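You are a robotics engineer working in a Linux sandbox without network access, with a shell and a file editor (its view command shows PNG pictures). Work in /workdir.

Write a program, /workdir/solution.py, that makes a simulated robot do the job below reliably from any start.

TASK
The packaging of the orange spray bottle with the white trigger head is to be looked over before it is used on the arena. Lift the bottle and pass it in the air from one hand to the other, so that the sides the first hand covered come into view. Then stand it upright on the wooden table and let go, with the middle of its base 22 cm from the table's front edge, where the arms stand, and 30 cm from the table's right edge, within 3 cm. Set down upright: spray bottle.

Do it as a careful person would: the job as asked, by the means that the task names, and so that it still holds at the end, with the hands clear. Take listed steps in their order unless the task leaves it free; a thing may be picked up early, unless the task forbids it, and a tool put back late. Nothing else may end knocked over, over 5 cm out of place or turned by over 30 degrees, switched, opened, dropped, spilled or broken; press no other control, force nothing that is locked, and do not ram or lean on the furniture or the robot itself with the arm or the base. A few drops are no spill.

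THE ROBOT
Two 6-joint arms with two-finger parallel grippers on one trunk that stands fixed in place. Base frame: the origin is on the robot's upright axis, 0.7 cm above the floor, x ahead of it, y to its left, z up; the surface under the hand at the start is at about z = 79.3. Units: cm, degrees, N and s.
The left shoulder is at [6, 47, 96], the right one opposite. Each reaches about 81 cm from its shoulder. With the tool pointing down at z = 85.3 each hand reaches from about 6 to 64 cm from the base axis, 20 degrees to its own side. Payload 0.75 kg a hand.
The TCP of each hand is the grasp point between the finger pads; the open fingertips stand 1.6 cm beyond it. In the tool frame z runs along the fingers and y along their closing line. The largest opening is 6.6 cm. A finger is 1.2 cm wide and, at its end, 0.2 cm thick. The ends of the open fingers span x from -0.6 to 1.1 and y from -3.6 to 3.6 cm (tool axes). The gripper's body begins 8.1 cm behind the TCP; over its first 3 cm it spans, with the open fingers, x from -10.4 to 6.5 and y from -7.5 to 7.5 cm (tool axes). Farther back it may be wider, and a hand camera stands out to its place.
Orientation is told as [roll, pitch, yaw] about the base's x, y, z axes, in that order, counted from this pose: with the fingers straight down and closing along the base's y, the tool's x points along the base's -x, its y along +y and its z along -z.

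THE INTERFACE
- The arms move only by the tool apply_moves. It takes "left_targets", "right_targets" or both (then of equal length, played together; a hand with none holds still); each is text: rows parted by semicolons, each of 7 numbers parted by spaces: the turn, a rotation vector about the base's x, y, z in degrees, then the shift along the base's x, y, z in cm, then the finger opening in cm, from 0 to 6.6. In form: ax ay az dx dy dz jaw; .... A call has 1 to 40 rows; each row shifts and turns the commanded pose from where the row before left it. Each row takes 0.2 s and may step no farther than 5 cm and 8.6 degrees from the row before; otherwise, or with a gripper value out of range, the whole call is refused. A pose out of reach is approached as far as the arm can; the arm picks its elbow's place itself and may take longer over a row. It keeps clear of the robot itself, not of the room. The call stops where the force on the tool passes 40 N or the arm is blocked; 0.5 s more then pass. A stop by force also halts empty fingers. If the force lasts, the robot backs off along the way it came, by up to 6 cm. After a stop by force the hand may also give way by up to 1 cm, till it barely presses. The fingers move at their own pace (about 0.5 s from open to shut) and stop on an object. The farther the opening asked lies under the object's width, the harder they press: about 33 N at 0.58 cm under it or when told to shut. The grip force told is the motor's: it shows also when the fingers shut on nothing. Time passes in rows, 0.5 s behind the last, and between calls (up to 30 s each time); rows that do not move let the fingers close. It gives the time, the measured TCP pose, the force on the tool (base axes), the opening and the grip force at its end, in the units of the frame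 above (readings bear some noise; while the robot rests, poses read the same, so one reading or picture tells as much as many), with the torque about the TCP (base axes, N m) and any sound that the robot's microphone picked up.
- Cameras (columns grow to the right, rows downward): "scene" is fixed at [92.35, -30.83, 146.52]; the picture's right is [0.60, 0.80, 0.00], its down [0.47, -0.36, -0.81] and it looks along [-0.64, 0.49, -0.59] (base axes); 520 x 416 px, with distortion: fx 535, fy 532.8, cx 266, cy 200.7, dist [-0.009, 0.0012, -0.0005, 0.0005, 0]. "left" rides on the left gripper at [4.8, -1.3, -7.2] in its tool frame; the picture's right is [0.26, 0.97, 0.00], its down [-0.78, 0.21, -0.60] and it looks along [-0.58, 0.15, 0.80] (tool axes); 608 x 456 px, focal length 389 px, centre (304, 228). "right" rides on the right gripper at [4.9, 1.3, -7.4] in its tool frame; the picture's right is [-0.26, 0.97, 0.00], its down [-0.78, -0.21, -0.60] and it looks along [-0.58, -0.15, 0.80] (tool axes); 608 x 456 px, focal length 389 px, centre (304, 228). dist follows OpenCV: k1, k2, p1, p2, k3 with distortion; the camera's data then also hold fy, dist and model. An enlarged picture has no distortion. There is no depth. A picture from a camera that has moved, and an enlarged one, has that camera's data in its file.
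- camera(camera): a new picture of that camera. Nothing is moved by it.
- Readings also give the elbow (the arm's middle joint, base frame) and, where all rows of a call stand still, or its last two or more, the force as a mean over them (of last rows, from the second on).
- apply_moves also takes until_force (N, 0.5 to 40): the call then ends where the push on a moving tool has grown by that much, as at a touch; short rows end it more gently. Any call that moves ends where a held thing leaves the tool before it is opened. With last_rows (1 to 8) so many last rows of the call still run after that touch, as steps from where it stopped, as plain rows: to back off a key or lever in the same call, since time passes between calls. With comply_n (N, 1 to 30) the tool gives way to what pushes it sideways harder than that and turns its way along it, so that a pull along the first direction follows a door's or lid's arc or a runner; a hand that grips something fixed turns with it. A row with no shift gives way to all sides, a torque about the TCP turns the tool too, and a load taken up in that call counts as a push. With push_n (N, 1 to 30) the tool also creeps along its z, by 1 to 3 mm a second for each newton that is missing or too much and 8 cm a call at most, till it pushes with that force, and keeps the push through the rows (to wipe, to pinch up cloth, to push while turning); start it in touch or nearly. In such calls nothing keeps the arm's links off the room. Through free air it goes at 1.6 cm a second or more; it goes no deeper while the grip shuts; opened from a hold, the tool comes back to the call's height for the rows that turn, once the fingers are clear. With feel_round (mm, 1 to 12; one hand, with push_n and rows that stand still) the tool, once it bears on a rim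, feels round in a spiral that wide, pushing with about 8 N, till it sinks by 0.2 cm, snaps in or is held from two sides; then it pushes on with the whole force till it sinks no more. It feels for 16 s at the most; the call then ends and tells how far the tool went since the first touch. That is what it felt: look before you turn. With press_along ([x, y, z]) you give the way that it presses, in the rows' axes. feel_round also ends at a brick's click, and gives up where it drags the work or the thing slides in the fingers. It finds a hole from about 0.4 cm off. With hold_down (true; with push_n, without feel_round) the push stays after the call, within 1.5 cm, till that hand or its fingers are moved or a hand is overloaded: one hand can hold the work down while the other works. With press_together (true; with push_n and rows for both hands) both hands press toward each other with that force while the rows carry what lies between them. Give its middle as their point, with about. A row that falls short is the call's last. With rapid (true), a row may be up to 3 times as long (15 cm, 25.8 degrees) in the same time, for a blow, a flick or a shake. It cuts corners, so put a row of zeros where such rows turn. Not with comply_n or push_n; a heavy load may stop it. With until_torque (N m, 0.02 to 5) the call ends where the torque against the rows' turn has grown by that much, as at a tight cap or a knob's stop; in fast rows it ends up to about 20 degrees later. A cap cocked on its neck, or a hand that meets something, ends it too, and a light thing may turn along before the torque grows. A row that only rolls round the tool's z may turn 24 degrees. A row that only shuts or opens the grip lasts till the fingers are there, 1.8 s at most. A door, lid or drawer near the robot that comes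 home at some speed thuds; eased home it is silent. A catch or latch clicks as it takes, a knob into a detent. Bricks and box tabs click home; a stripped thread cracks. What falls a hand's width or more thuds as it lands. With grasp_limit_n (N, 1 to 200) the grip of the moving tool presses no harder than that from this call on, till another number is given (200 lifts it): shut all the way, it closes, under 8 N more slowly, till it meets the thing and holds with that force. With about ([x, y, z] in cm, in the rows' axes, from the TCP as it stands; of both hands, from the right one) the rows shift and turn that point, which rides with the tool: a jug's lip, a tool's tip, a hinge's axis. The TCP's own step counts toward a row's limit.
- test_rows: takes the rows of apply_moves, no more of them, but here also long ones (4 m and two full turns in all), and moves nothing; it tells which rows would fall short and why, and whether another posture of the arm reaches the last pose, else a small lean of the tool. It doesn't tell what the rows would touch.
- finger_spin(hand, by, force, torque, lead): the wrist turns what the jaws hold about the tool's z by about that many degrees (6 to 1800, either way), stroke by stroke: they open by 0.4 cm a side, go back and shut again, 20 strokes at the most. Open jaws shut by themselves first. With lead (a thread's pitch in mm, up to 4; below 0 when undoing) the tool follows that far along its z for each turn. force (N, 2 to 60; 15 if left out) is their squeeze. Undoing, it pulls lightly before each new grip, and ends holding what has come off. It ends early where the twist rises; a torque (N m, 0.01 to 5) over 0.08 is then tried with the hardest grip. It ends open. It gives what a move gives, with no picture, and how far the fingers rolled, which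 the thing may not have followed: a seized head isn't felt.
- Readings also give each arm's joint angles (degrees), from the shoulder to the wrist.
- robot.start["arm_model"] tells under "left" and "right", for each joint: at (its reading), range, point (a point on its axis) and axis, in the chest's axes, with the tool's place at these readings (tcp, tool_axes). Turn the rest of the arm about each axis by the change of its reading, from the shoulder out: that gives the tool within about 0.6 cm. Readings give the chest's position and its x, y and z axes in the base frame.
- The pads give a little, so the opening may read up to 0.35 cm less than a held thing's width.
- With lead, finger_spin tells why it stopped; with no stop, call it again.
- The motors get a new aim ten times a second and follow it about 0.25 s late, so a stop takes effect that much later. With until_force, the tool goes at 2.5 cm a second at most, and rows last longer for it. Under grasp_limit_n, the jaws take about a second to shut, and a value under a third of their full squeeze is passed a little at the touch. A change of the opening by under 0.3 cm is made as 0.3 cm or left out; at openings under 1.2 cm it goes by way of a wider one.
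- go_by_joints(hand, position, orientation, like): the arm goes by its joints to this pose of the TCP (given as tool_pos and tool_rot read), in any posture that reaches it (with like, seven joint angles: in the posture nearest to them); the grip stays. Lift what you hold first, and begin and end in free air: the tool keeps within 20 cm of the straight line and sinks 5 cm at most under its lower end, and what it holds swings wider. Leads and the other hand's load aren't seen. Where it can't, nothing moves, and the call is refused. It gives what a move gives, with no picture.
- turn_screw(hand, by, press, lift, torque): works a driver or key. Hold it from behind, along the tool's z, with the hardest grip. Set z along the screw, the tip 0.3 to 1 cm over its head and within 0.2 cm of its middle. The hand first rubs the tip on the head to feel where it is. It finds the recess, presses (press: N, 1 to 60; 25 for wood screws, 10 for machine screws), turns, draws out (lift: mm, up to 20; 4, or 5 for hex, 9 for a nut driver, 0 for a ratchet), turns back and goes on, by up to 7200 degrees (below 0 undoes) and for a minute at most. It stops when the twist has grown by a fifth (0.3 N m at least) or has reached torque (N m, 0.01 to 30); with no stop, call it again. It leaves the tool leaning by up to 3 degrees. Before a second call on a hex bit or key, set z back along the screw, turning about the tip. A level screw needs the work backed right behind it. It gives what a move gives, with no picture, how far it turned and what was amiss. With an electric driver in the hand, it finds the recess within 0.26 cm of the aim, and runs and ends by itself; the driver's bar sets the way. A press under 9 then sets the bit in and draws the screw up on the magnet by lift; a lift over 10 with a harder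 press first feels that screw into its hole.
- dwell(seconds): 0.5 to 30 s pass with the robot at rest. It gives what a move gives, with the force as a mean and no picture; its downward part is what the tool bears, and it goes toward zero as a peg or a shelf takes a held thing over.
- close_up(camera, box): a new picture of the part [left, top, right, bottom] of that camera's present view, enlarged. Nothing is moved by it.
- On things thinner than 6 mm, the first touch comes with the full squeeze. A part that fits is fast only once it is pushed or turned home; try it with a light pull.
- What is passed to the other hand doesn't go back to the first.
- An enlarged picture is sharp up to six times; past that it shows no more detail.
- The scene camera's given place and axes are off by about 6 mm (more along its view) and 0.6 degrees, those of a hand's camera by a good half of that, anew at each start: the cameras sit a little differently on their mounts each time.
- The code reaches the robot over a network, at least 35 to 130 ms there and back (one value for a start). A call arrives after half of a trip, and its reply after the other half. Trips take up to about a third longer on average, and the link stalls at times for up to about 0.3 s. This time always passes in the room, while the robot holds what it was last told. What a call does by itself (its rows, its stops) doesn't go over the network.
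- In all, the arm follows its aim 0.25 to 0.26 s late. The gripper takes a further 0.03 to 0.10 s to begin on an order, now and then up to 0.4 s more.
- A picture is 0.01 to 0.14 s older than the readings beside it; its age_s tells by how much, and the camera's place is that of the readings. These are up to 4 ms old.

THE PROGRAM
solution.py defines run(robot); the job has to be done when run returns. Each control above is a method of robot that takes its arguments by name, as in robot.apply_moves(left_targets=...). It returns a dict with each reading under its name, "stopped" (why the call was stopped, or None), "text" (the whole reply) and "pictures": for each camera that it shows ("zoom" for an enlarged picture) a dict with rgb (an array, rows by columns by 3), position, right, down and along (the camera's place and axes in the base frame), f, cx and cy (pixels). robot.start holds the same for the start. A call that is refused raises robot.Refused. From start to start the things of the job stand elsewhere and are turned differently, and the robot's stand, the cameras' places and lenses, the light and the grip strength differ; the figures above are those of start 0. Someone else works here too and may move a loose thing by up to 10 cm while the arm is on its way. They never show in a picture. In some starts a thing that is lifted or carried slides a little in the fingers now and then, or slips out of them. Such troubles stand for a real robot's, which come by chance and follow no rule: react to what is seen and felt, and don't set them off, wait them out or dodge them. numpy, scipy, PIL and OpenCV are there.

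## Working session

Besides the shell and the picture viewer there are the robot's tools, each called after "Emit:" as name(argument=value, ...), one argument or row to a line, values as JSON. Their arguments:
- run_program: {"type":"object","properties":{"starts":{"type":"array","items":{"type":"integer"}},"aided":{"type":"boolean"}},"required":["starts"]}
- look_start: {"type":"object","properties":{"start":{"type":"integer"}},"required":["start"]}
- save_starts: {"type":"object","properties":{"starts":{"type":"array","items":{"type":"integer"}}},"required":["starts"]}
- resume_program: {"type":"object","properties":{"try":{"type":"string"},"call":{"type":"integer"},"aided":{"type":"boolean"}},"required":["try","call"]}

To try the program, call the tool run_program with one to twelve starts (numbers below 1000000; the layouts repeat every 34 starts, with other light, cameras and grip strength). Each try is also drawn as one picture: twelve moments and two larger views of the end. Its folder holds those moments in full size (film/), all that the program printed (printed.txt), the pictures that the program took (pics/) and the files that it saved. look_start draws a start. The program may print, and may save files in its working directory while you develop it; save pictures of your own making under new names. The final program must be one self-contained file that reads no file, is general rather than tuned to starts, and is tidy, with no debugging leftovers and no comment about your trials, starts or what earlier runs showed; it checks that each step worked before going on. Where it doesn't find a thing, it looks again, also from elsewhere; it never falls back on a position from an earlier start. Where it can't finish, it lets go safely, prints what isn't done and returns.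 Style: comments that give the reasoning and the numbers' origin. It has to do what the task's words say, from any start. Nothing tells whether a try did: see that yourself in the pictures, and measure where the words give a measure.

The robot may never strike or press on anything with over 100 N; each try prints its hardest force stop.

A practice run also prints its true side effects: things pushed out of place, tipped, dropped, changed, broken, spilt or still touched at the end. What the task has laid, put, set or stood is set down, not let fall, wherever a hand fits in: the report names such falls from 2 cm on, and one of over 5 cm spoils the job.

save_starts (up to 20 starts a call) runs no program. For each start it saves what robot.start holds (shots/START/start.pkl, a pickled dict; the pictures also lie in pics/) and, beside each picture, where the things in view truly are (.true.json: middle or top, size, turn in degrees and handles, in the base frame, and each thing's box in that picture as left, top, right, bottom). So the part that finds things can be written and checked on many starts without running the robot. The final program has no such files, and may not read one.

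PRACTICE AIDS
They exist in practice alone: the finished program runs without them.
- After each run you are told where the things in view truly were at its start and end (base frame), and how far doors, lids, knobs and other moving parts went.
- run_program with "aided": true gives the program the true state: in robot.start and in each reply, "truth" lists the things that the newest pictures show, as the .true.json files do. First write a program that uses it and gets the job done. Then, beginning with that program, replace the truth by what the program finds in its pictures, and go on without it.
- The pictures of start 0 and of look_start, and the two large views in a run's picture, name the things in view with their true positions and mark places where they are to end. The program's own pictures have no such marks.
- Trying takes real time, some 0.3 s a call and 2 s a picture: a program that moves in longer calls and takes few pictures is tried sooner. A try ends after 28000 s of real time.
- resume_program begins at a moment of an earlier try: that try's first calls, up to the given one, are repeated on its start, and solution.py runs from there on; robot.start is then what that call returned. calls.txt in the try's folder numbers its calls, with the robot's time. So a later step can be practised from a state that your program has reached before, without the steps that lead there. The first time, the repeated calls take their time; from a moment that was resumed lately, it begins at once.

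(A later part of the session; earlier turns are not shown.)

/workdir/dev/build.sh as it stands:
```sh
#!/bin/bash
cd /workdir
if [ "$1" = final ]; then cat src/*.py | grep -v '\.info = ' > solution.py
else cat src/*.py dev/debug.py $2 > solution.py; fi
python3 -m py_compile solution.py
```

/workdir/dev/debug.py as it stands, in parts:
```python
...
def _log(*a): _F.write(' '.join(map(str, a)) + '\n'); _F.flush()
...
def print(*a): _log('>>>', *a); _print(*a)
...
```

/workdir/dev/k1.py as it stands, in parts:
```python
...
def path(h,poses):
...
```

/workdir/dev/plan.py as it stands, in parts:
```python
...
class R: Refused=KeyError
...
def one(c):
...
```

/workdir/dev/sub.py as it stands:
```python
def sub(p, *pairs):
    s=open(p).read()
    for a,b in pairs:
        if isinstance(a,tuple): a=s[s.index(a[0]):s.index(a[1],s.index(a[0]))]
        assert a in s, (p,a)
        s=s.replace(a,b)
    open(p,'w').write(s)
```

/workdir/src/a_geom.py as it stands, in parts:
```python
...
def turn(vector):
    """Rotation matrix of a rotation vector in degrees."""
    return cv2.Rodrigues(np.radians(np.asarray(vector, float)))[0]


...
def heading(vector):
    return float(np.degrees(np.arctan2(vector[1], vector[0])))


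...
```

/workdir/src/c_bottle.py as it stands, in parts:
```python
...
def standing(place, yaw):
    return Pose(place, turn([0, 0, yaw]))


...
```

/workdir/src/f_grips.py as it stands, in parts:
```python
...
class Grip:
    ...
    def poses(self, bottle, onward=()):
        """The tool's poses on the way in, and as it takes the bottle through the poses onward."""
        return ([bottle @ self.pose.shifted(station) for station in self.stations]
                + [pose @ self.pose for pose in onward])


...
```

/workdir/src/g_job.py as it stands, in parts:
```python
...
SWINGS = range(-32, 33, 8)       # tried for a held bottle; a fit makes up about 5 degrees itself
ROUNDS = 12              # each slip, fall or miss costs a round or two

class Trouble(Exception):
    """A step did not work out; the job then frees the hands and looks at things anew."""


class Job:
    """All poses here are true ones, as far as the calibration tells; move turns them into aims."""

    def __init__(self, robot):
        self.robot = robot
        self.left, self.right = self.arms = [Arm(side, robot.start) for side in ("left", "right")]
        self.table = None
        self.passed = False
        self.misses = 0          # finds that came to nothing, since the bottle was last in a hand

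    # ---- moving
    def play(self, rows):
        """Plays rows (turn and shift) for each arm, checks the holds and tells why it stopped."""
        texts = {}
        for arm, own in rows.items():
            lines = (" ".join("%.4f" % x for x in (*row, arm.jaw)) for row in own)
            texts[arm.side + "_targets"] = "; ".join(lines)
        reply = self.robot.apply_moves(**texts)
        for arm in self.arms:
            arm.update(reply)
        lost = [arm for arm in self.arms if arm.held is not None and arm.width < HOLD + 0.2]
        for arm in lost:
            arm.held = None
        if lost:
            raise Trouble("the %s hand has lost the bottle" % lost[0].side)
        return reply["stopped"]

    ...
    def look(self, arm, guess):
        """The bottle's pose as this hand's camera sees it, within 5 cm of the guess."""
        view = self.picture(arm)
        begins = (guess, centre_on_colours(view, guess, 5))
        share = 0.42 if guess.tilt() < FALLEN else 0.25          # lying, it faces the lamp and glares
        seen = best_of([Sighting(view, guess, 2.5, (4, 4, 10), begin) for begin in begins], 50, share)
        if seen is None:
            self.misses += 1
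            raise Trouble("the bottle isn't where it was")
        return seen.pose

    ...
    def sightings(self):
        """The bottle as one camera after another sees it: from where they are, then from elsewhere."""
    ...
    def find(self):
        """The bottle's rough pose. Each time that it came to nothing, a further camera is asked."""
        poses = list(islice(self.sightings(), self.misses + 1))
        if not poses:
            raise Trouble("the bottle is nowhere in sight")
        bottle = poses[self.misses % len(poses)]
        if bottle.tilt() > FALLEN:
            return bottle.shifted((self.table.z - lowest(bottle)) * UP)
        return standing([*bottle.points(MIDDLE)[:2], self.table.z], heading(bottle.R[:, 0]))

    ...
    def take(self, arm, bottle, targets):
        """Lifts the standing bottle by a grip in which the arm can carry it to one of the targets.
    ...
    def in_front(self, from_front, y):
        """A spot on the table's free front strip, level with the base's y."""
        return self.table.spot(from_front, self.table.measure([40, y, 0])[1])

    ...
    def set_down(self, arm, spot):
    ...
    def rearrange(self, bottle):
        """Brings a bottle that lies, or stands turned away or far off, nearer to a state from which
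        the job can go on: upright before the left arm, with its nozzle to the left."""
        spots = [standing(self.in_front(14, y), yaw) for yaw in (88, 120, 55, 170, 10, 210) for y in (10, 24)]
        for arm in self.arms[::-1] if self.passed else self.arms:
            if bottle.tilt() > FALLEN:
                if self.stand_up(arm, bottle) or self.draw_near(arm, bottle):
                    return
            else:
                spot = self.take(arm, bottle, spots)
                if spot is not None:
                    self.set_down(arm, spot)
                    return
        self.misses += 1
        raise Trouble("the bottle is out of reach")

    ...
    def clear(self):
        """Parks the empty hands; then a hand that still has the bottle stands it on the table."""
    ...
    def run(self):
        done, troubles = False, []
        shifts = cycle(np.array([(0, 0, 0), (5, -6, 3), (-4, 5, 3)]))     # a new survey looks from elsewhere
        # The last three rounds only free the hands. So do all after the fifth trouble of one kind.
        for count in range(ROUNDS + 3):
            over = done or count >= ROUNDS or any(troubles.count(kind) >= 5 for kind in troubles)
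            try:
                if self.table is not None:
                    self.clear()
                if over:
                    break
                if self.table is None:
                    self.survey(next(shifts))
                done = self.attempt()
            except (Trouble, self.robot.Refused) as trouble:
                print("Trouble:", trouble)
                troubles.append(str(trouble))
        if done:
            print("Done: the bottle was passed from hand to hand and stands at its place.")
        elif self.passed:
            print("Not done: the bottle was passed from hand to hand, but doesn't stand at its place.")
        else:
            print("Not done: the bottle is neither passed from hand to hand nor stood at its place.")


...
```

```bash
cd /workdir && export OMP_NUM_THREADS=1; cat > /tmp/t.py <<'E'
import sys; sys.path.insert(0,'dev'); sys.path.insert(0,'.')
from plan import *
for yaw in (135,145,160,170,-170,-140,-110,-80,-50,-20,10,30):
    print(yaw, one(('033_start82',14,9,yaw))[1:])
E
python3 /tmp/t.py; time python3 dev/plan.py 031_start7 031_start4
```

```text
135 (0, ['l165/65', 'r0/85', '>65@-29'])
145 (1, ['l0/0', '>88@9', 'l180/65', 'r0/85', '>65@-29'])
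160 (1, ['l0/0', '>88@9', 'l180/65', 'r0/85', '>65@-29'])
170 (2, ['l180/65', '>169@9', 'l0/0', '>87@9', 'l180/65', 'r0/85', '>65@-29'])
-170 (2, ['l165/65', '>170@9', 'l0/0', '>88@9', 'l180/65', 'r0/85', '>65@-29'])
-140 (2, ['l165/65', '>169@9', 'l0/0', '>87@9', 'l180/65', 'r0/85', '>64@-29'])
-110 (3, ['l0/65', '>-149@9', 'l165/65', '>170@9', 'l0/0', '>88@9', 'l180/65', 'r0/85', '>64@-29'])
-80 (1, ['l180/0', '>88@9', 'l180/65', 'r0/85', '>64@-29'])
-50 (1, ['l180/0', '>87@9', 'l180/65', 'r0/85', '>64@-29'])
-20 (1, ['l180/0', '>88@9', 'l180/65', 'r0/85', '>64@-29'])
10 (1, ['l0/65', '>55@23', 'l180/25', 'r0/85', '>65@-29'])
30 (1, ['l0/65', '>55@23', 'l180/25', 'r0/85', '>65@-29'])
031_start7 6 -8 199911110099 
     -140 r-100/85 >169@10 l180/78 >169@10 l180/78 >170@10 l180/78 >170@10 
     -110 the bottle is out of reach the bottle is out of reach the bottle is out of reach the bottle is out of reach
031_start7 6 10 999111100001 
     -170 l165/65 >169@10 l180/78 >170@10 l180/78 >170@10 l180/78 >170@10 
     -140 l165/65 >170@10 l180/78 >170@10 l180/78 >170@10 l180/78 >170@10
031_start7 14 -6 999921110009 
     -170 r-75/85 >170@10 l180/78 >170@10 l180/78 >170@10 l180/78 >170@10 
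     -140 r-100/85 >169@10 l180/78 >170@10 l180/78 >170@10 l180/78 >170@10
031_start7 14 9 999991110009 
     -170 l180/65 >169@10 l180/78 >170@10 l180/78 >170@10 l180/78 >170@10 
     -140 l165/65 >170@10 l180/78 >170@10 l180/78 >170@10 l180/78 >170@10
031_start7 24 6 999991110009 
     -170 l165/65 >170@10 l180/78 >170@10 l180/78 >170@10 l180/78 >170@10 
     -140 r180/65 >-150@10 l165/65 >169@10 l180/78 >170@10 l180/78 >170@10
031_start7 14 24 111111110001
031_start7 24 28 999999110000 
     -170 l180/78 >170@10 l180/78 >170@10 l180/78 >170@10 l180/78 >170@10 
     -140 l165/65 >170@10 l180/78 >169@10 l180/78 >170@10 l180/78 >170@10
031_start7 8 38 111111100000
031_start4 6 -8 123311100022
031_start4 6 10 111111100001
031_start4 14 -6 223311110002
031_start4 14 9 223111100001
031_start4 24 6 239331110002 
     -110 the bottle is out of reach the bottle is out of reach the bottle is out of reach the bottle is out of reach
031_start4 14 24 111111100001
031_start4 24 28 111111110000
031_start4 8 38 111011000000
real	3m59.186s
user	7m32.840s
sys	0m4.691s
```

```bash
cd /workdir && export OMP_NUM_THREADS=1; cat > /tmp/e.py <<'E'
import sys; sys.path.insert(0,'dev')
from sub import sub
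sub('src/g_job.py',
("        spots = [standing(self.in_front(14, y), yaw) for yaw in (88, 120, 55, 170, 10, 210) for y in (10, 24)]",
"""        # The wrist's stop may allow only a part of the turn. Near the left shoulder (y = 30), a
        # grip from straight above can do the rest; the right arm reaches only to y = 10.
        spots = [standing(self.in_front(14, y), yaw) for yaw in (88, 120, 55, 170, 10, 210) for y in (30, 10)]"""))
E
python3 /tmp/e.py; dev/build.sh final; time python3 dev/plan.py 031_start7 033_start82
```

```text
031_start7 6 -8 139911110022 
     -110 the bottle is out of reach the bottle is out of reach the bottle is out of reach the bottle is out of reach 
     -80 the bottle is out of reach the bottle is out of reach the bottle is out of reach the bottle is out of reach
031_start7 6 10 223111100001
031_start7 14 -6 339921110002 
     -110 the bottle is out of reach the bottle is out of reach the bottle is out of reach the bottle is out of reach 
     -80 the bottle is out of reach the bottle is out of reach the bottle is out of reach the bottle is out of reach
031_start7 14 9 229991110002 
     -110 the bottle is out of reach the bottle is out of reach the bottle is out of reach the bottle is out of reach 
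     -80 the bottle is out of reach the bottle is out of reach the bottle is out of reach the bottle is out of reach
031_start7 24 6 239991110002 
     -110 the bottle is out of reach the bottle is out of reach the bottle is out of reach the bottle is out of reach 
     -80 the bottle is out of reach the bottle is out of reach the bottle is out of reach the bottle is out of reach
031_start7 14 24 111111110001
031_start7 24 28 222999110000 
     -80 the bottle is out of reach the bottle is out of reach the bottle is out of reach the bottle is out of reach 
     -50 the bottle is out of reach the bottle is out of reach the bottle is out of reach the bottle is out of reach
031_start7 8 38 111111100000
033_start82 6 -8 123311100022
033_start82 6 10 111111100001
033_start82 14 -6 223311110002
033_start82 14 9 223111100001
033_start82 24 6 239331110002 
     -110 the bottle is out of reach the bottle is out of reach the bottle is out of reach the bottle is out of reach
033_start82 14 24 111111100001
033_start82 24 28 111111110000
033_start82 8 38 111011100000
real	2m59.733s
user	5m37.497s
sys	0m3.128s
```

```bash
cd /workdir && export OMP_NUM_THREADS=1; cat > /tmp/e.py <<'E'
import sys; sys.path.insert(0,'dev')
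from sub import sub
sub('src/g_job.py',
("        spots = [standing(self.in_front(14, y), yaw) for yaw in (88, 120, 55, 170, 10, 210) for y in (30, 10)]",
"""        yaws = (88, 120, 55, 170, 10, heading(bottle.R[:, 0]))
        spots = [standing(self.in_front(14, y), yaw) for yaw in yaws for y in (30, 10)]"""),
("may allow only a part of the turn.","may allow little of the turn."))
E
python3 /tmp/e.py; dev/build.sh final; time python3 dev/plan.py 031_start7 033_start82 | cut -c1-100
```

```text
031_start7 6 -8 132211110022
031_start7 6 10 222111100001
031_start7 14 -6 333221110002
031_start7 14 9 222221110002
031_start7 24 6 233221110002
031_start7 14 24 111111110001
031_start7 24 28 222229110000 
     -20 the bottle is out of reach the bottle is out of reach the bottle is out of reach the bottle
031_start7 8 38 111111100000
033_start82 6 -8 122111100022
033_start82 6 10 111111100001
033_start82 14 -6 222111110002
033_start82 14 9 222111100001
033_start82 24 6 233121110002
033_start82 14 24 111111100001
033_start82 24 28 111111110000
033_start82 8 38 111011100000
real	1m58.606s
user	3m44.967s
sys	0m2.747s
```

```bash
cd /workdir && cat > /tmp/e.py <<'E'
import sys; sys.path.insert(0,'dev')
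from sub import sub
sub('src/g_job.py',
("ROUNDS = 12              # each slip, fall or miss costs a round or two",
 "ROUNDS = 24              # a slip or a miss costs a round, a fall up to five"),
('''looks at things anew."""

''','''looks at things anew."""


class Slip(Trouble):
    """The bottle left the fingers. That comes by chance, so the same step is worth doing again."""

'''),
('raise Trouble("the %s hand has lost the bottle"','raise Slip("the %s hand has lost the bottle"'),
('''            except (Trouble, self.robot.Refused) as trouble:
''','''            except Slip as slip:
                print("Trouble:", slip)
            except (Trouble, self.robot.Refused) as trouble:
'''),
("        # The last three rounds only free the hands. So do all after the fifth trouble of one kind.",
 "        # The last three rounds only free the hands. So do all after a step has failed five times."),
)
E
python3 /tmp/e.py; dev/build.sh; awk 'length>112' src/*.py
```

```text
(no output)
```

Emit:
resume_program(
  try="032_start82",
  call=131,
  aided=true,
)

```text
start 82: the program ran to its end; ended at 457 s after 114 calls; force stops 10, the hardest at 40 N; side effects: spray tipped; white flipper on the floor; white flipper was pushed out of place; picture: runs/036_start82/film.png
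truly, at the start (base frame, cm): small spray bottle middle [46.5, 8.6, 90.4], turned -106.0 degrees; table front strip top [39.4, 14.3, 79.2], turned -85.0 degrees; yellow armour brick middle [59.3, 60.6, 83.4], turned -15.0 degrees; grey flywheel middle [63.6, 59.4, 83.6], turned to 0.0 degrees (shut 0.0, open 360.0); red spinner toy robot middle [62.7, 59.7, 81.3], turned -15.0 degrees; thin black rod middle [62.2, 72.6, 79.4], turned -85.0 degrees; trophy cup middle [63.0, -28.9, 84.5], turned -95.0 degrees; blue armour brick middle [60.6, 40.8, 83.4], turned 30.0 degrees; green flipper toy robot middle [64.1, 42.9, 81.1], turned 30.0 degrees; grey scoop of the green robot middle [65.6, 43.7, 81.7], turned to -0.0 degrees (shut 0.0, open 70.0); green flipper toy robot front wheels middle [64.7, 43.2, 80.4], turned to -0.0 degrees (shut 0.0, open 360.0); red score dial middle [65.8, -41.5, 80.9], turned to 0.0 degrees (shut 0.0, open 200.0); small spray bottle trigger middle [47.4, 11.5, 97.2], turned to -0.0 degrees (shut 0.0, open 20.0)
truly, at the end (base frame, cm): small spray bottle middle [59.4, 8.3, 81.4], turned -98.0 degrees; table front strip top [39.4, 14.3, 79.2], turned -85.0 degrees; blue armour brick middle [60.6, 40.8, 83.4], turned 30.0 degrees; trophy cup middle [63.0, -28.9, 84.5], turned -95.0 degrees; green flipper toy robot middle [64.1, 42.9, 81.1], turned 30.0 degrees; grey scoop of the green robot middle [65.6, 43.7, 81.7], turned to -0.0 degrees (shut 0.0, open 70.0); red score dial middle [65.8, -41.5, 80.9], turned to 0.0 degrees (shut 0.0, open 200.0); green flipper toy robot front wheels middle [64.7, 43.2, 80.4], turned to -0.0 degrees (shut 0.0, open 360.0); yellow armour brick middle [59.3, 60.6, 83.4], turned -15.0 degrees
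truly, parts that move: grey flywheel turns from 0 (shut) to 360 (open) degrees: 0 at the start, 0 to 0 on the way, 0 at the end; grey scoop of the green robot turns from 0 (shut) to 70 (open) degrees: -0 at the start, -0 to -0 on the way, -0 at the end; green flipper toy robot front wheels turns from 0 (shut) to 360 (open) degrees: -0 at the start, -0 to -0 on the way, -0 at the end; red score dial turns from 0 (shut) to 200 (open) degrees: 0 at the start, 0 to 0 on the way, 0 at the end; small spray bottle trigger turns from 0 (shut) to 20 (open) degrees: -0 at the start, -0 to -0 on the way, -0 at the end; white flipper toy robot rear wheels turns from 0 (shut) to 360 (open) degrees: -0 at the start, -2339.9 to -0 on the way, -2339.9 at the end; grey scoop of the white robot turns from 0 (shut) to 70 (open) degrees: -0 at the start, -0 to -0 on the way, 0 at the end; white flipper toy robot front wheels turns from 0 (shut) to 360 (open) degrees: -0 at the start, -1580.4 to -0 on the way, -1580.4 at the end
Trouble: the left hand doesn't get to its place
Trouble: the left hand doesn't get to its place
Trouble: the left hand doesn't get to its place
Trouble: the left hand doesn't get to its place
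Trouble: the left hand doesn't get to its place
Not done: the bottle is neither passed from hand to hand nor stood at its place.
```

```bash
cd /workdir && grep -E '>>>|HELD|force|GOAL|survey' runs/036_start82/log.txt | cut -c1-190
```

```text
survey [-1.3 -0.3  0.3  4.7 -1.4 -1.2  0.1  0.1 -0.2] [-0.3 -0.2  0.4 -0.5  0.5 -3.   0.   0.1  0.2] n [141 188 221 158 181 115 272 170 343 262 386 279 409 357] of 1891 edges [0.36, 4.44, 0.
GOAL [50.38, -30.17, 79.36] yaw 4.2
#42 298s l 9 [  4.4  -3.8 -13.4] -> [64.5  7.  87.8] F [-10.   7.  -1.] w 4.5 0.1 stopped in row 9 (left hand): the force on the tool passed its limit at 40 
#44 301s l 3 [-0.6 -0.4 -2.4] -> [64.7  6.8 88. ] F [13. -9.  3.] w 4.5 0.1 stopped in row 3 (left hand): the force on the tool passed its limit at 40 
>>> Trouble: the left hand doesn't get to its place
#58 336s l 9 [  5.   -4.3 -13.4] -> [64.6  7.  88. ] F [-8.  6.  0.] w 4.5 0.2 stopped in row 9 (left hand): the force on the tool passed its limit at 40 
#60 339s l 3 [-0.7 -0.6 -2.6] -> [64.7  7.  88.1] F [-6.  3. -1.] w 4.5 0.1 stopped in row 3 (left hand): the force on the tool passed its limit at 40 
>>> Trouble: the left hand doesn't get to its place
#74 371s l 9 [  5.5  -3.8 -12.9] -> [64.7  7.  87.9] F [ 22. -18.   4.] w 4.5 0.1 stopped in row 9 (left hand): the force on the tool passed its limit at 40 
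#76 373s l 3 [-0.2 -0.1 -2.5] -> [64.8  6.9 88. ] F [ 5. -3. -0.] w 4.5 0.1 stopped in row 3 (left hand): the force on the tool passed its limit at 40 
>>> Trouble: the left hand doesn't get to its place
#90 405s l 9 [  5.1  -4.  -13.6] -> [63.2  7.6 87.5] F [ 20. -15.   1.] w 4.5 0.0 stopped in row 8 (left hand): the force on the tool passed its limit at 40 
#92 408s l 3 [-0.1 -0.1 -2.4] -> [64.9  6.8 87.9] F [-14.  12.  -2.] w 4.5 0.3 stopped in row 3 (left hand): the force on the tool passed its limit at 40 
>>> Trouble: the left hand doesn't get to its place
#106 443s l 9 [  5.3  -3.9 -12.9] -> [64.4  7.2 87.8] F [-3.  2. -0.] w 4.5 0.0 stopped in row 9 (left hand): the force on the tool passed its limit at 40 
#108 446s l 3 [-0.3 -0.2 -2.5] -> [65.   6.9 88. ] F [ 5. -4. -1.] w 4.5 0.1 stopped in row 3 (left hand): the force on the tool passed its limit at 40 
>>> Trouble: the left hand doesn't get to its place
>>> Not done: the bottle is neither passed from hand to hand nor stood at its place.
```

```bash
cd /workdir && sed -n '1,45p' runs/036_start82/log.txt | cut -c1-190; ls runs/036_start82/film; sed -n '125,135p' runs/036_start82/calls.txt; ls runs/036_start82/pics | grep png | head -50 | tr '\n' ' '
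```

```text
#1 216s l 2 [0.  0.  0.1] -> [ 37.2  36.  112.9] F [9. 1. 1.] w 6.6 0.1 
#1 216s r 2 [ 0.   0.  -2.2] -> [ 38.  -35.7 113.3] F [10. -3.  5.] w 6.6 0.0 
#2 218s l 7 [-5.2  6.   0.1] -> [ 32.  42. 113.] F [ -0.  -0. -10.] w 6.6 0.0 
#2 218s r 7 [-4.  15.7 -2.3] -> [ 33.5 -20.1 111. ] F [-10.  -7.  -7.] w 6.6 0.0 
#5 220s l 6 [12. -4.  0.] -> [ 43.4  38.2 113.6] F [-16.   1.  -9.] w 6.6 0.0 
#5 220s r 6 [ -0.5 -11.9  -0. ] -> [ 33.6 -31.7 111. ] F [12.  3.  4.] w 6.6 0.0 
#8 222s l 6 [ -9.4 -10.2  -0.6] -> [ 34.8  27.8 112.5] F [14. -2.  9.] w 6.6 0.1 
#8 222s r 6 [  2.4 -12.3   0.1] -> [ 35.4 -43.9 111.2] F [-11.   5.  -9.] w 6.6 0.1 
#11 224s l 6 [ 9.2 -9.7  0.5] -> [ 43.4  18.1 113. ] F [-15.   8.  -9.] w 6.6 0.1 
#11 224s r 6 [11.6  0.9 -0.2] -> [ 46.9 -43.3 111.1] F [-17.   2.  -8.] w 6.6 0.1 
#14 226s l 6 [0.6 9.9 0. ] -> [ 44.6  27.7 112.7] F [16. -2.  4.] w 6.6 0.1 
#14 226s r 6 [-0.9 12.3 -0.1] -> [ 46.7 -30.9 109.9] F [15.  0.  4.] w 6.6 0.1 
#17 228s l 5 [-6.6 -3.7  0.3] -> [ 38.   24.2 113. ] F [15. -0.  5.] w 6.6 0.1 
#17 228s r 5 [-4.7  4.9  1.1] -> [ 41.9 -26.  111.1] F [15.  2.  4.] w 6.6 0.1 
#20 230s r 7 [ 2.1 -8.  -7.1] -> [ 43.5 -33.8 105.2] F [2. 1. 5.] w 6.6 0.0 
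#22 232s r 5 [-3.5 10.8 -1.2] -> [ 40.1 -23.1 102.8] F [15. -0. -5.] w 6.6 0.1 
survey [-1.3 -0.3  0.3  4.7 -1.4 -1.2  0.1  0.1 -0.2] [-0.3 -0.2  0.4 -0.5  0.5 -3.   0.   0.1  0.2] n [141 188 221 158 181 115 272 170 343 262 386 279 409 357] of 1891 edges [0.36, 4.44, 0.
GOAL [50.38, -30.17, 79.36] yaw 4.2
  look 24 scene BAD 87 0.47 0.52 mid [58.5  7.  82.3] foot 83.3 yaw 80 tilt [15.6 93.4] tcp  | TRUE mid [59.3  7.5 81.4] foot 77.7 yaw 82 tilt 95
  look 24 scene BAD 87 0.47 0.52 mid [58.5  7.  82.3] foot 83.3 yaw 80 tilt [15.6 93.4] tcp  | TRUE mid [59.3  7.5 81.4] foot 77.7 yaw 82 tilt 95
  look 25 left BAD 37 0.86 0.97 mid [59.1  6.4 81.9] foot 82.1 yaw 83 tilt [10.9 90.2] tcp [ 15.4  32.2 -11.4] | TRUE mid [59.3  7.5 81.4] foot 77.7 yaw 82 tilt 95
  look 25 left BAD 37 0.86 0.97 mid [59.1  6.4 81.9] foot 82.1 yaw 83 tilt [10.9 90.2] tcp [ 15.4  32.2 -11.4] | TRUE mid [59.3  7.5 81.4] foot 77.7 yaw 82 tilt 95
  look 26 right BAD 19 0.66 0.68 mid [55.1  0.1 86.5] foot 80.9 yaw -155 tilt [54.3 25.7] tcp [23.9 -6.8 32.1] | TRUE mid [59.3  7.5 81.4] foot 77.7 yaw 82 tilt 95
  look 26 right BAD 19 0.66 0.68 mid [55.1  0.1 86.5] foot 80.9 yaw -155 tilt [54.3 25.7] tcp [23.9 -6.8 32.1] | TRUE mid [59.3  7.5 81.4] foot 77.7 yaw 82 tilt 95
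#27 251s l 5 [  1.1 -10.4   0.1] -> [ 38.3  13.9 113.4] F [-12.   9.  -6.] w 6.6 0.1 
  look 28 left BAD 47 0.87 0.93 mid [59.3  6.3 81.8] foot 81.7 yaw 82 tilt [12.8 88.7] tcp [ 4.8 33.  -9.5] | TRUE mid [59.3  7.5 81.4] foot 77.7 yaw 82 tilt 95
  look 28 left BAD 47 0.87 0.93 mid [59.3  6.3 81.8] foot 81.7 yaw 82 tilt [12.8 88.7] tcp [ 4.8 33.  -9.5] | TRUE mid [59.3  7.5 81.4] foot 77.7 yaw 82 tilt 95
  look 29 scene BAD 86 0.47 0.52 mid [58.4  6.9 82.2] foot 83.0 yaw 81 tilt [15.4 93.3] tcp  | TRUE mid [59.3  7.5 81.4] foot 77.7 yaw 82 tilt 95
  look 29 scene BAD 86 0.47 0.52 mid [58.4  6.9 82.2] foot 83.0 yaw 81 tilt [15.4 93.3] tcp  | TRUE mid [59.3  7.5 81.4] foot 77.7 yaw 82 tilt 95
#30 263s l 14 [ 7.1 35.9 -0.3] -> [ 45.8  49.6 113.5] F [-18. -11.  -9.] w 6.6 0.0 
  look 31 left BAD 27 0.61 0.58 mid [65.8 30.7 81.8] foot 81.8 yaw 7 tilt [-89.5 -11.4] tcp [-16.  -33.5  32.5] | TRUE mid [59.3  7.5 81.4] foot 77.7 yaw 82 tilt 95
  look 31 left BAD 27 0.61 0.58 mid [65.8 30.7 81.8] foot 81.8 yaw 7 tilt [-89.5 -11.4] tcp [-16.  -33.5  32.5] | TRUE mid [59.3  7.5 81.4] foot 77.7 yaw 82 tilt 95
  look 32 scene BAD 86 0.47 0.52 mid [58.4  6.8 82.1] foot 83.0 yaw 81 tilt [15.3 93.2] tcp  | TRUE mid [59.3  7.5 81.4] foot 77.7 yaw 82 tilt 95
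  look 32 scene BAD 86 0.47 0.52 mid [58.4  6.8 82.1] foot 83.0 yaw 81 tilt [15.3 93.2] tcp  | TRUE mid [59.3  7.5 81.4] foot 77.7 yaw 82 tilt 95
#33 273s r 7 [ 2.1  9.4 11.8] -> [ 42.3 -13.7 114.5] F [-5. -4. -6.] w 6.6 0.1 
  look 34 right BAD 26 0.52 0.86 mid [65.4 -3.3 90.5] foot 79.2 yaw -0 tilt [0. 0.] tcp [-23.3 -10.8  35. ] | TRUE mid [59.3  7.5 81.4] foot 77.7 yaw 82 tilt 95
  look 34 right BAD 26 0.52 0.86 mid [65.4 -3.3 90.5] foot 79.2 yaw -0 tilt [0. 0.] tcp [-23.3 -10.8  35. ] | TRUE mid [59.3  7.5 81.4] foot 77.7 yaw 82 tilt 95
  look 35 scene BAD 86 0.47 0.52 mid [58.5  7.  82.2] foot 83.1 yaw 81 tilt [15.1 93.2] tcp  | TRUE mid [59.3  7.5 81.4] foot 77.7 yaw 82 tilt 95
  look 35 scene BAD 86 0.47 0.52 mid [58.5  7.  82.2] foot 83.1 yaw 81 tilt [15.1 93.2] tcp  | TRUE mid [59.3  7.5 81.4] foot 77.7 yaw 82 tilt 95
#36 284s r 12 [  6.  -31.1  -0. ] -> [ 48.2 -44.8 115.3] F [-16.   7.  -6.] w 6.6 0.2 
  look 37 right  120 0.57 0.60 mid [59.1  6.7 81.3] foot 82.7 yaw 85 tilt [ 9.7 96.5] tcp [-54.3  29.8   1.2] | TRUE mid [59.3  7.5 81.4] foot 77.7 yaw 82 tilt 95
#38 292s JOINTS left [  38.    26.8    0.    44.2  -13.3   72.9 -141.3] -> [  37.7   27.     0.    45.2  -12.9   73.3 -141.1] [ 55.   14.5 113.2] None
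#39 294s l 2 [ 0.  -0.2  1. ] -> [ 55.2  14.2 114.2] F [-20.  16. -13.] w 6.6 0.0 
#40 296s l 7 [  4.7  -3.6 -15.9] -> [59.7 10.3 99. ] F [ 5. -4.  8.] w 4.5 0.0 
  look 41 left  179 0.71 0.75 mid [59.8  6.7 81.3] foot 81.9 yaw 82 tilt [13.4 92.3] tcp [ 3.1 17.9  9.8] | TRUE mid [59.3  7.5 81.4] foot 77.7 yaw 82 tilt 95
00_47s.png
01_70s.png
02_88s.png
03_131s.png
04_161s.png
05_192s.png
06_228s.png
07_266s.png
08_308s.png
09_350s.png
10_405s.png
11_457s.png
125 205.2 s apply_moves
126 206.6 s apply_moves
127 208.6 s apply_moves
128 210.8 s apply_moves
129 211.8 s apply_moves
130 214.2 s go_by_joints
131 215.2 s apply_moves
132 216.2 s apply_moves
133 218.2 s apply_moves
134 218.3 s camera
135 218.4 s camera
161_left.png 162_right.png 164_left.png 165_right.png 167_left.png 168_right.png 170_left.png 171_right.png 173_left.png 174_right.png 177_left.png 178_right.png 180_right.png 182_right.png 183_scene.png 184_left.png 185_right.png 187_left.png 188_scene.png 190_left.png 191_scene.png 193_right.png 194_scene.png 196_right.png 201_left.png 212_scene.png 213_left.png 214_right.png 219_left.png 230_scene.png 231_left.png 232_right.png 236_left.png 247_scene.png 248_left.png 249_right.png 253_left.png 264_scene.png 265_left.png 266_right.png 270_left.png 
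```

View /workdir/runs/036_start82/film.png

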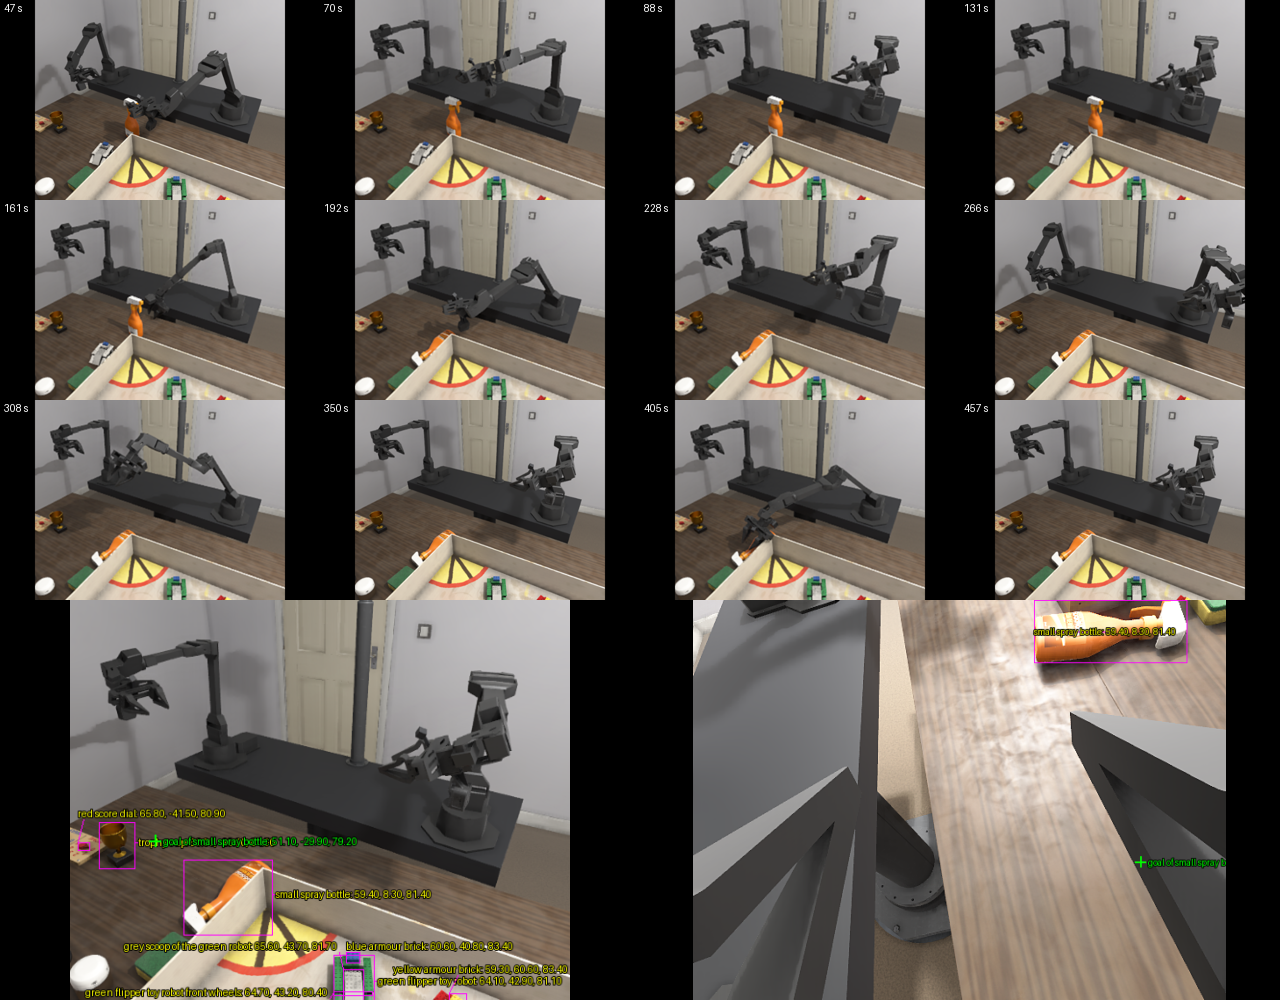

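```bash
cd /workdir && cat > /tmp/e.py <<'E'
import sys; sys.path.insert(0,'dev')
from sub import sub
sub('src/g_job.py',
("        self.misses = 0          # finds that came to nothing, since the bottle was last in a hand",
 "        self.finds = 0           # how often the bottle was found since it was last in a hand"),
("""            self.misses += 1
            raise Trouble("the bottle isn't""","""            raise Trouble("the bottle isn't"""),
("islice(self.sightings(), self.misses + 1))","islice(self.sightings(), self.finds + 1))"),
("        bottle = poses[self.misses % len(poses)]\n","        bottle = poses[self.finds % len(poses)]\n        self.finds += 1\n"),
("        self.misses = 0\n        return self.look_in_hand","        self.finds = 0\n        return self.look_in_hand"),
("        for arm in self.arms[::-1] if self.passed else self.arms:\n",
 "        # The arm whose turn it is tries first; if that came to nothing, the other one does.\n        for arm in self.arms if (self.passed + self.finds) % 2 else self.arms[::-1]:\n"),
("        self.misses += 1\n",""),
("after a step has failed five times.","after a step has failed four times."),
("troubles.count(kind) >= 5","troubles.count(kind) >= 4"),
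)
E
python3 /tmp/e.py; grep -n misses src/*.py; cat > dev/turn.py <<'E'

# ---- dev only: turn the bottle away first, to practise turning it back
_attempt = Job.attempt
def _first(self):
    b = self.find()
    plan = [(88, 30), (160, 30), (160, 9)] if b.p[1] < 9 else [(88, 30), (170, 30), (-140, 12)] if b.p[0] > 45 else [(88, 30), (-100, 30)]
    for yaw, y in plan:
        s = self.take(self.left, self.find(), [standing(self.in_front(14, y), yaw)])
        _log('>>> TURN', yaw, y, s is not None)
        if s is not None: self.set_down(self.left, s); self.clear()
    Job.attempt = _attempt; self.finds = 0
    return _attempt(self)
Job.attempt = _first
E
dev/build.sh dev dev/turn.py
```

```text
(no output)
```

Emit:
run_program(
  starts=[82,7,4],
  aided=true,
)

```text
start 82: the program ran to its end; ended at 347 s after 286 calls; force stops 0; side effects: none; picture: runs/037_start82/film.png
truly, at the start (base frame, cm): small spray bottle middle [46.5, 8.6, 90.4], turned -106.0 degrees; table front strip top [39.4, 14.3, 79.2], turned -85.0 degrees; yellow armour brick middle [59.3, 60.6, 83.4], turned -15.0 degrees; grey flywheel middle [63.6, 59.4, 83.6], turned to 0.0 degrees (shut 0.0, open 360.0); red spinner toy robot middle [62.7, 59.7, 81.3], turned -15.0 degrees; thin black rod middle [62.2, 72.6, 79.4], turned -85.0 degrees; trophy cup middle [63.0, -28.9, 84.5], turned -95.0 degrees; blue armour brick middle [60.6, 40.8, 83.4], turned 30.0 degrees; green flipper toy robot middle [64.1, 42.9, 81.1], turned 30.0 degrees; grey scoop of the green robot middle [65.6, 43.7, 81.7], turned to -0.0 degrees (shut 0.0, open 70.0); green flipper toy robot front wheels middle [64.7, 43.2, 80.4], turned to -0.0 degrees (shut 0.0, open 360.0); red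 score dial middle [65.8, -41.5, 80.9], turned to 0.0 degrees (shut 0.0, open 200.0); small spray bottle trigger middle [47.4, 11.5, 97.2], turned to -0.0 degrees (shut 0.0, open 20.0)
truly, at the end (base frame, cm): small spray bottle middle [51.3, -29.0, 90.5], turned -116.0 degrees; table front strip top [39.4, 14.3, 79.2], turned -85.0 degrees; small spray bottle trigger middle [52.6, -26.2, 97.2], turned to -0.0 degrees (shut 0.0, open 20.0); blue armour brick middle [60.6, 40.8, 83.4], turned 30.0 degrees; trophy cup middle [63.0, -28.9, 84.5], turned -95.0 degrees; green flipper toy robot middle [64.1, 42.9, 81.1], turned 30.0 degrees; red score dial middle [65.8, -41.5, 80.9], turned to 0.0 degrees (shut 0.0, open 200.0); grey scoop of the green robot middle [65.6, 43.7, 81.7], turned to -0.0 degrees (shut 0.0, open 70.0)
truly, parts that move: grey flywheel turns from 0 (shut) to 360 (open) degrees: 0 at the start, 0 to 0 on the way, 0 at the end; grey scoop of the green robot turns from 0 (shut) to 70 (open) degrees: -0 at the start, -0 to -0 on the way, -0 at the end; green flipper toy robot front wheels turns from 0 (shut) to 360 (open) degrees: -0 at the start, -0 to -0 on the way, -0 at the end; red score dial turns from 0 (shut) to 200 (open) degrees: 0 at the start, 0 to 0 on the way, 0 at the end; small spray bottle trigger turns from 0 (shut) to 20 (open) degrees: -0 at the start, -0 to -0 on the way, -0 at the end; red spinner toy robot rear wheels turns from 0 (shut) to 360 (open) degrees: 0 at the start, 0 to 0 on the way, 0 at the end; blue score dial turns from 0 (shut) to 200 (open) degrees: 0 at the start, 0 to 0 on the way, 0 at the end; white flipper toy robot rear wheels turns from 0 (shut) to 360 (open) degrees: -0 at the start, -0 to -0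 on the way, -0 at the end
Trouble: the left hand has lost the bottle
The bottle stands 22.0 cm from the front edge and 29.7 cm from the right edge.
Done: the bottle was passed from hand to hand and stands at its place.

start 7: the program ran to its end; ended at 467 s after 370 calls; force stops 6, the hardest at 40 N; side effects: none; picture: runs/037_start7/film.png
truly, at the start (base frame, cm): small spray bottle middle [51.4, 10.3, 91.8], turned -87.0 degrees; table front strip top [42.4, 35.4, 80.6], turned -87.0 degrees; small spray bottle trigger middle [51.2, 13.4, 98.6], turned to -0.0 degrees (shut 0.0, open 20.0); blue armour brick middle [63.6, 24.0, 84.8], turned 13.0 degrees; white flipper toy robot rear wheels middle [64.0, 24.1, 81.7], turned to -0.0 degrees (shut 0.0, open 360.0)
truly, at the end (base frame, cm): small spray bottle middle [42.1, 10.2, 91.8], turned -13.0 degrees; table front strip top [42.4, 35.4, 80.6], turned -87.0 degrees; small spray bottle trigger middle [39.1, 10.9, 98.6], turned to -0.0 degrees (shut 0.0, open 20.0); blue armour brick middle [63.6, 24.0, 84.8], turned 13.0 degrees; white flipper toy robot rear wheels middle [64.0, 24.1, 81.7], turned to -0.0 degrees (shut 0.0, open 360.0); white flipper toy robot middle [67.6, 24.9, 82.5], turned 13.0 degrees; grey scoop of the white robot middle [69.2, 25.3, 83.0], turned to -0.0 degrees (shut 0.0, open 70.0)
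truly, parts that move: small spray bottle trigger turns from 0 (shut) to 20 (open) degrees: -0 at the start, -0 to -0 on the way, -0 at the end; white flipper toy robot rear wheels turns from 0 (shut) to 360 (open) degrees: -0 at the start, -0 to -0 on the way, -0 at the end; red score dial turns from 0 (shut) to 200 (open) degrees: 0 at the start, 0 to 0 on the way, 0 at the end; grey scoop of the white robot turns from 0 (shut) to 70 (open) degrees: -0 at the start, -0 to -0 on the way, -0 at the end; white flipper toy robot front wheels turns from 0 (shut) to 360 (open) degrees: -0 at the start, -0 to -0 on the way, -0 at the end; blue score dial turns from 0 (shut) to 200 (open) degrees: 0 at the start, 0 to 0 on the way, 0 at the end
Trouble: the left hand doesn't get to its place
Trouble: the right hand doesn't get to its place
Trouble: the left hand doesn't get to its place
Trouble: the way is blocked
Trouble: the left hand doesn't get to its place
Trouble: the left hand doesn't get to its place
Not done: the bottle is neither passed from hand to hand nor stood at its place.

start 4: the program ran to its end; ended at 786 s after 358 calls; force stops 9, the hardest at 66 N; side effects: spray tipped; picture: runs/037_start4/film.png
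truly, at the start (base frame, cm): small spray bottle middle [36.1, 15.0, 90.6], turned -86.0 degrees; table front strip top [37.1, 32.9, 79.4], turned -86.0 degrees; small spray bottle trigger middle [35.9, 18.0, 97.4], turned to -0.0 degrees (shut 0.0, open 20.0); blue armour brick middle [58.5, 21.9, 83.6], turned 14.0 degrees; trophy cup middle [60.3, -10.5, 84.6], turned -96.0 degrees; white flipper toy robot rear wheels middle [58.9, 22.0, 80.5], turned to -0.0 degrees (shut 0.0, open 360.0); white flipper toy robot middle [62.5, 22.9, 81.3], turned 14.0 degrees; red score dial middle [63.0, -23.0, 81.1], turned to 0.0 degrees (shut 0.0, open 200.0); blue score dial middle [63.7, -32.1, 81.1], turned to 0.0 degrees (shut 0.0, open 200.0)
truly, at the end (base frame, cm): small spray bottle middle [27.1, 43.6, 81.7], turned -165.0 degrees; table front strip top [37.1, 32.9, 79.4], turned -86.0 degrees; small spray bottle trigger middle [28.3, 51.0, 81.2], turned to -0.0 degrees (shut 0.0, open 20.0); blue armour brick middle [58.5, 21.9, 83.6], turned 14.0 degrees; white flipper toy robot rear wheels middle [58.9, 22.0, 80.5], turned to -0.0 degrees (shut 0.0, open 360.0); white flipper toy robot middle [62.5, 22.9, 81.3], turned 14.0 degrees
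truly, parts that move: small spray bottle trigger turns from 0 (shut) to 20 (open) degrees: -0 at the start, -0 to -0 on the way, -0 at the end; white flipper toy robot rear wheels turns from 0 (shut) to 360 (open) degrees: -0 at the start, -0 to -0 on the way, -0 at the end; red score dial turns from 0 (shut) to 200 (open) degrees: 0 at the start, 0 to 0 on the way, 0 at the end; blue score dial turns from 0 (shut) to 200 (open) degrees: 0 at the start, 0 to 0 on the way, 0 at the end; grey scoop of the white robot turns from 0 (shut) to 70 (open) degrees: -0 at the start, -0 to -0 on the way, -0 at the end; white flipper toy robot front wheels turns from 0 (shut) to 360 (open) degrees: -0 at the start, -0 to -0 on the way, -0 at the end; green flipper toy robot rear wheels turns from 0 (shut) to 360 (open) degrees: -0 at the start, -0 to -0 on the way, -0 at the end; grey scoop of the green robot turns from 0 (shut) to 70 (open) degrees: -0 at the start, -0 to -0 on the way, -0 at the end
Trouble: the left hand has lost the bottle
Taking the straight way: it found no way there; nothing moved
Trouble: the bottle isn't where it was
Taking the straight way: it found no way there; nothing moved
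Trouble: the way is blocked
Taking the straight way: it found no way there; nothing moved
Trouble: the way is blocked
Taking the straight way: it found no way there; nothing moved
Trouble: the way is blocked
Taking the straight way: it found no way there; nothing moved
Trouble: the bottle isn't where it was
Taking the straight way: it found no way there; nothing moved
Trouble: the bottle isn't where it was
Taking the straight way: it found no way there; nothing moved
Trouble: the bottle isn't where it was
Not done: the bottle is neither passed from hand to hand nor stood at its place.
```

```bash
cd /workdir && for s in 82 7 4; do echo == $s; grep -E '>>>|force|HELD' runs/037_start$s/log.txt | awk '/HELD/{sub(/.*HELD/,"H"); sub(/ tilt .*TRUE/,""); last=$0; if ($0 ~ /foot (79|80)\./) print; next} {print}' | cut -c1-150; done
```

```text
== 82
H 36 left mid [46.3  7.8 90.5] foot 79.2 yaw 94 tilt 0
>>> TURN 88 30 True
H 62 left mid [38.3 30.7 90.5] foot 79.2 yaw 89 tilt 1
H 84 left mid [38.3 30.9 90.5] foot 79.2 yaw 89 tilt 0
>>> TURN 160 30 True
H 111 left mid [37.9 30.1 90.5] foot 79.1 yaw 161 tilt 1
H 131 left mid [38.2 30.1 90.5] foot 79.2 yaw 179 tilt 1
>>> TURN 160 9 True
H 153 left mid [39.2  9.7 90.5] foot 79.2 yaw 161 tilt 1
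H 171 left mid [39.2 10.  90.5] foot 79.2 yaw 161 tilt 1
>>> Trouble: the left hand has lost the bottle
H 190 left mid [38.6 10.7 90.5] foot 79.2 yaw 161 tilt 0
H 215 left mid [37.4 30.5 90.5] foot 79.2 yaw 88 tilt 0
H 235 left mid [36.9 30.6 90.5] foot 79.2 yaw 88 tilt 1
H 279 right mid [ 50.9 -29.7  90.4] foot 79.2 yaw 64 tilt 0
>>> The bottle stands 22.0 cm from the front edge and 29.7 cm from the right edge.
>>> Done: the bottle was passed from hand to hand and stands at its place.
== 7
H 39 left mid [51.6  9.5 91.9] foot 80.6 yaw 93 tilt 1
>>> TURN 88 30 True
H 65 left mid [42.7 30.  91.8] foot 80.6 yaw 89 tilt 0
H 88 left mid [42.4 30.  91.9] foot 80.6 yaw 89 tilt 2
>>> TURN 170 30 True
H 113 left mid [43.3 30.8 91.9] foot 80.5 yaw 170 tilt 2
H 131 left mid [43.3 31.7 91.9] foot 80.5 yaw -172 tilt 1
>>> TURN -140 12 True
H 156 left mid [44.2 12.3 91.8] foot 80.6 yaw -140 tilt 0
>>> Trouble: the left hand doesn't get to its place
H 202 right mid [44.3 12.2 91.9] foot 80.6 yaw -140 tilt 1
#205 240s r 9 [-0.5 -1.   3.5] -> [ 46.1  12.1 102.9] F [ -6. -13.  -3.] w 2.38 19.9 stopped in row 9 (right hand): the force on the tool passed its l
>>> Trouble: the right hand doesn't get to its place
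#212 257s r 3 [-0.2 -0.5  2.7] -> [ 45.    8.1 103.7] F [-2. -2. -1.] w 2.38 19.8 stopped in row 3 (right hand): the force on the tool passed its limi
#215 260s r 3 [-0.  -0.5  3.1] -> [ 45.1   7.9 103.3] F [ 1.  3. -2.] w 2.38 19.4 stopped in row 3 (right hand): the force on the tool passed its limi
H 227 right mid [43.6  8.2 92.1] foot 80.8 yaw -160 tilt 1
>>> Trouble: the left hand doesn't get to its place
H 259 right mid [43.6  8.  91.9] foot 80.6 yaw -160 tilt 1
#261 325s r 8 [-0.4 -0.3  6.8] -> [44.5  8.4 97.4] F [ 5.  4. -2.] w 2.52 32.6 stopped in row 5 (right hand): the force on the tool passed its limit a
#262 328s r 13 [-0.6 -0.6  5.7] -> [44.3  8.2 96.6] F [-8. -8. -2.] w 2.52 32.2 stopped in row 9 (right hand): the force on the tool passed its limit 
#263 332s r 28 [-0.3 -0.4  6.5] -> [44.2  8.1 96.6] F [ 3.  3. -1.] w 2.52 32.1 stopped in row 21 (right hand): the force on the tool passed its limit
>>> Trouble: the way is blocked
H 288 right mid [43.2  8.  91.9] foot 80.6 yaw 175 tilt 1
>>> Trouble: the left hand doesn't get to its place
H 321 right mid [43.1  8.  91.9] foot 80.6 yaw 175 tilt 0
H 347 right mid [43.  10.  91.9] foot 80.6 yaw 168 tilt 0
>>> Trouble: the left hand doesn't get to its place
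>>> Not done: the bottle is neither passed from hand to hand nor stood at its place.
== 4
H 38 left mid [36.3 14.2 90.6] foot 79.4 yaw 94 tilt 1
>>> TURN 88 30 True
H 63 left mid [37.2 29.6 90.6] foot 79.4 yaw 89 tilt 0
H 84 left mid [37.3 29.6 90.6] foot 79.4 yaw 89 tilt 0
>>> TURN -100 30 True
>>> Trouble: the left hand has lost the bottle
>>> Taking the straight way: it found no way there; nothing moved
>>> Trouble: the bottle isn't where it was
>>> Taking the straight way: it found no way there; nothing moved
#151 252s l 15 [ -7.   14.9 -34.2] -> [21.3 62.5 87.3] F [-3.  1.  5.] w 6.61 0.1 stopped in row 13 (left hand): the force on the tool passed its limi
#152 254s l 7 [-0.5  3.1 -6.7] -> [21.2 62.7 87.4] F [-1.  0.  8.] w 6.61 0.0 stopped in row 4 (left hand): the force on the tool passed its limit at 
#153 255s l 12 [-0.4  3.  -6.8] -> [21.1 62.7 87.5] F [-1.  0.  6.] w 6.61 0.1 stopped in row 5 (left hand): the force on the tool passed its limit at
>>> Trouble: the way is blocked
>>> Taking the straight way: it found no way there; nothing moved
#190 359s l 15 [ -7.1  14.9 -34.4] -> [21.6 62.5 87.5] F [-1.  3.  2.] w 6.61 0.1 stopped in row 13 (left hand): the force on the tool passed its limi
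#191 360s l 7 [-0.7  3.1 -6.8] -> [21.5 62.6 87.5] F [-3.  4.  2.] w 6.61 0.1 stopped in row 4 (left hand): the force on the tool passed its limit at 
#192 362s l 12 [-0.7  3.  -6.9] -> [21.4 62.7 87.5] F [-0.  2.  4.] w 6.61 0.1 stopped in row 5 (left hand): the force on the tool passed its limit at
>>> Trouble: the way is blocked
>>> Taking the straight way: it found no way there; nothing moved
#229 462s l 14 [ -5.9  14.9 -33.4] -> [22.6 63.4 87.5] F [-2.  2.  6.] w 6.61 0.1 stopped in row 12 (left hand): the force on the tool passed its limi
#230 464s l 6 [-0.5  2.8 -5.9] -> [22.6 63.5 87.6] F [-2.  1. 11.] w 6.61 0.0 stopped in row 3 (left hand): the force on the tool passed its limit at 
#231 465s l 11 [-0.5  2.6 -6. ] -> [22.5 63.5 87.6] F [-0.  2.  5.] w 6.61 0.1 stopped in row 5 (left hand): the force on the tool passed its limit at
>>> Trouble: the way is blocked
>>> Taking the straight way: it found no way there; nothing moved
>>> Trouble: the bottle isn't where it was
>>> Taking the straight way: it found no way there; nothing moved
>>> Trouble: the bottle isn't where it was
>>> Taking the straight way: it found no way there; nothing moved
>>> Trouble: the bottle isn't where it was
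>>> Not done: the bottle is neither passed from hand to hand nor stood at its place.
```

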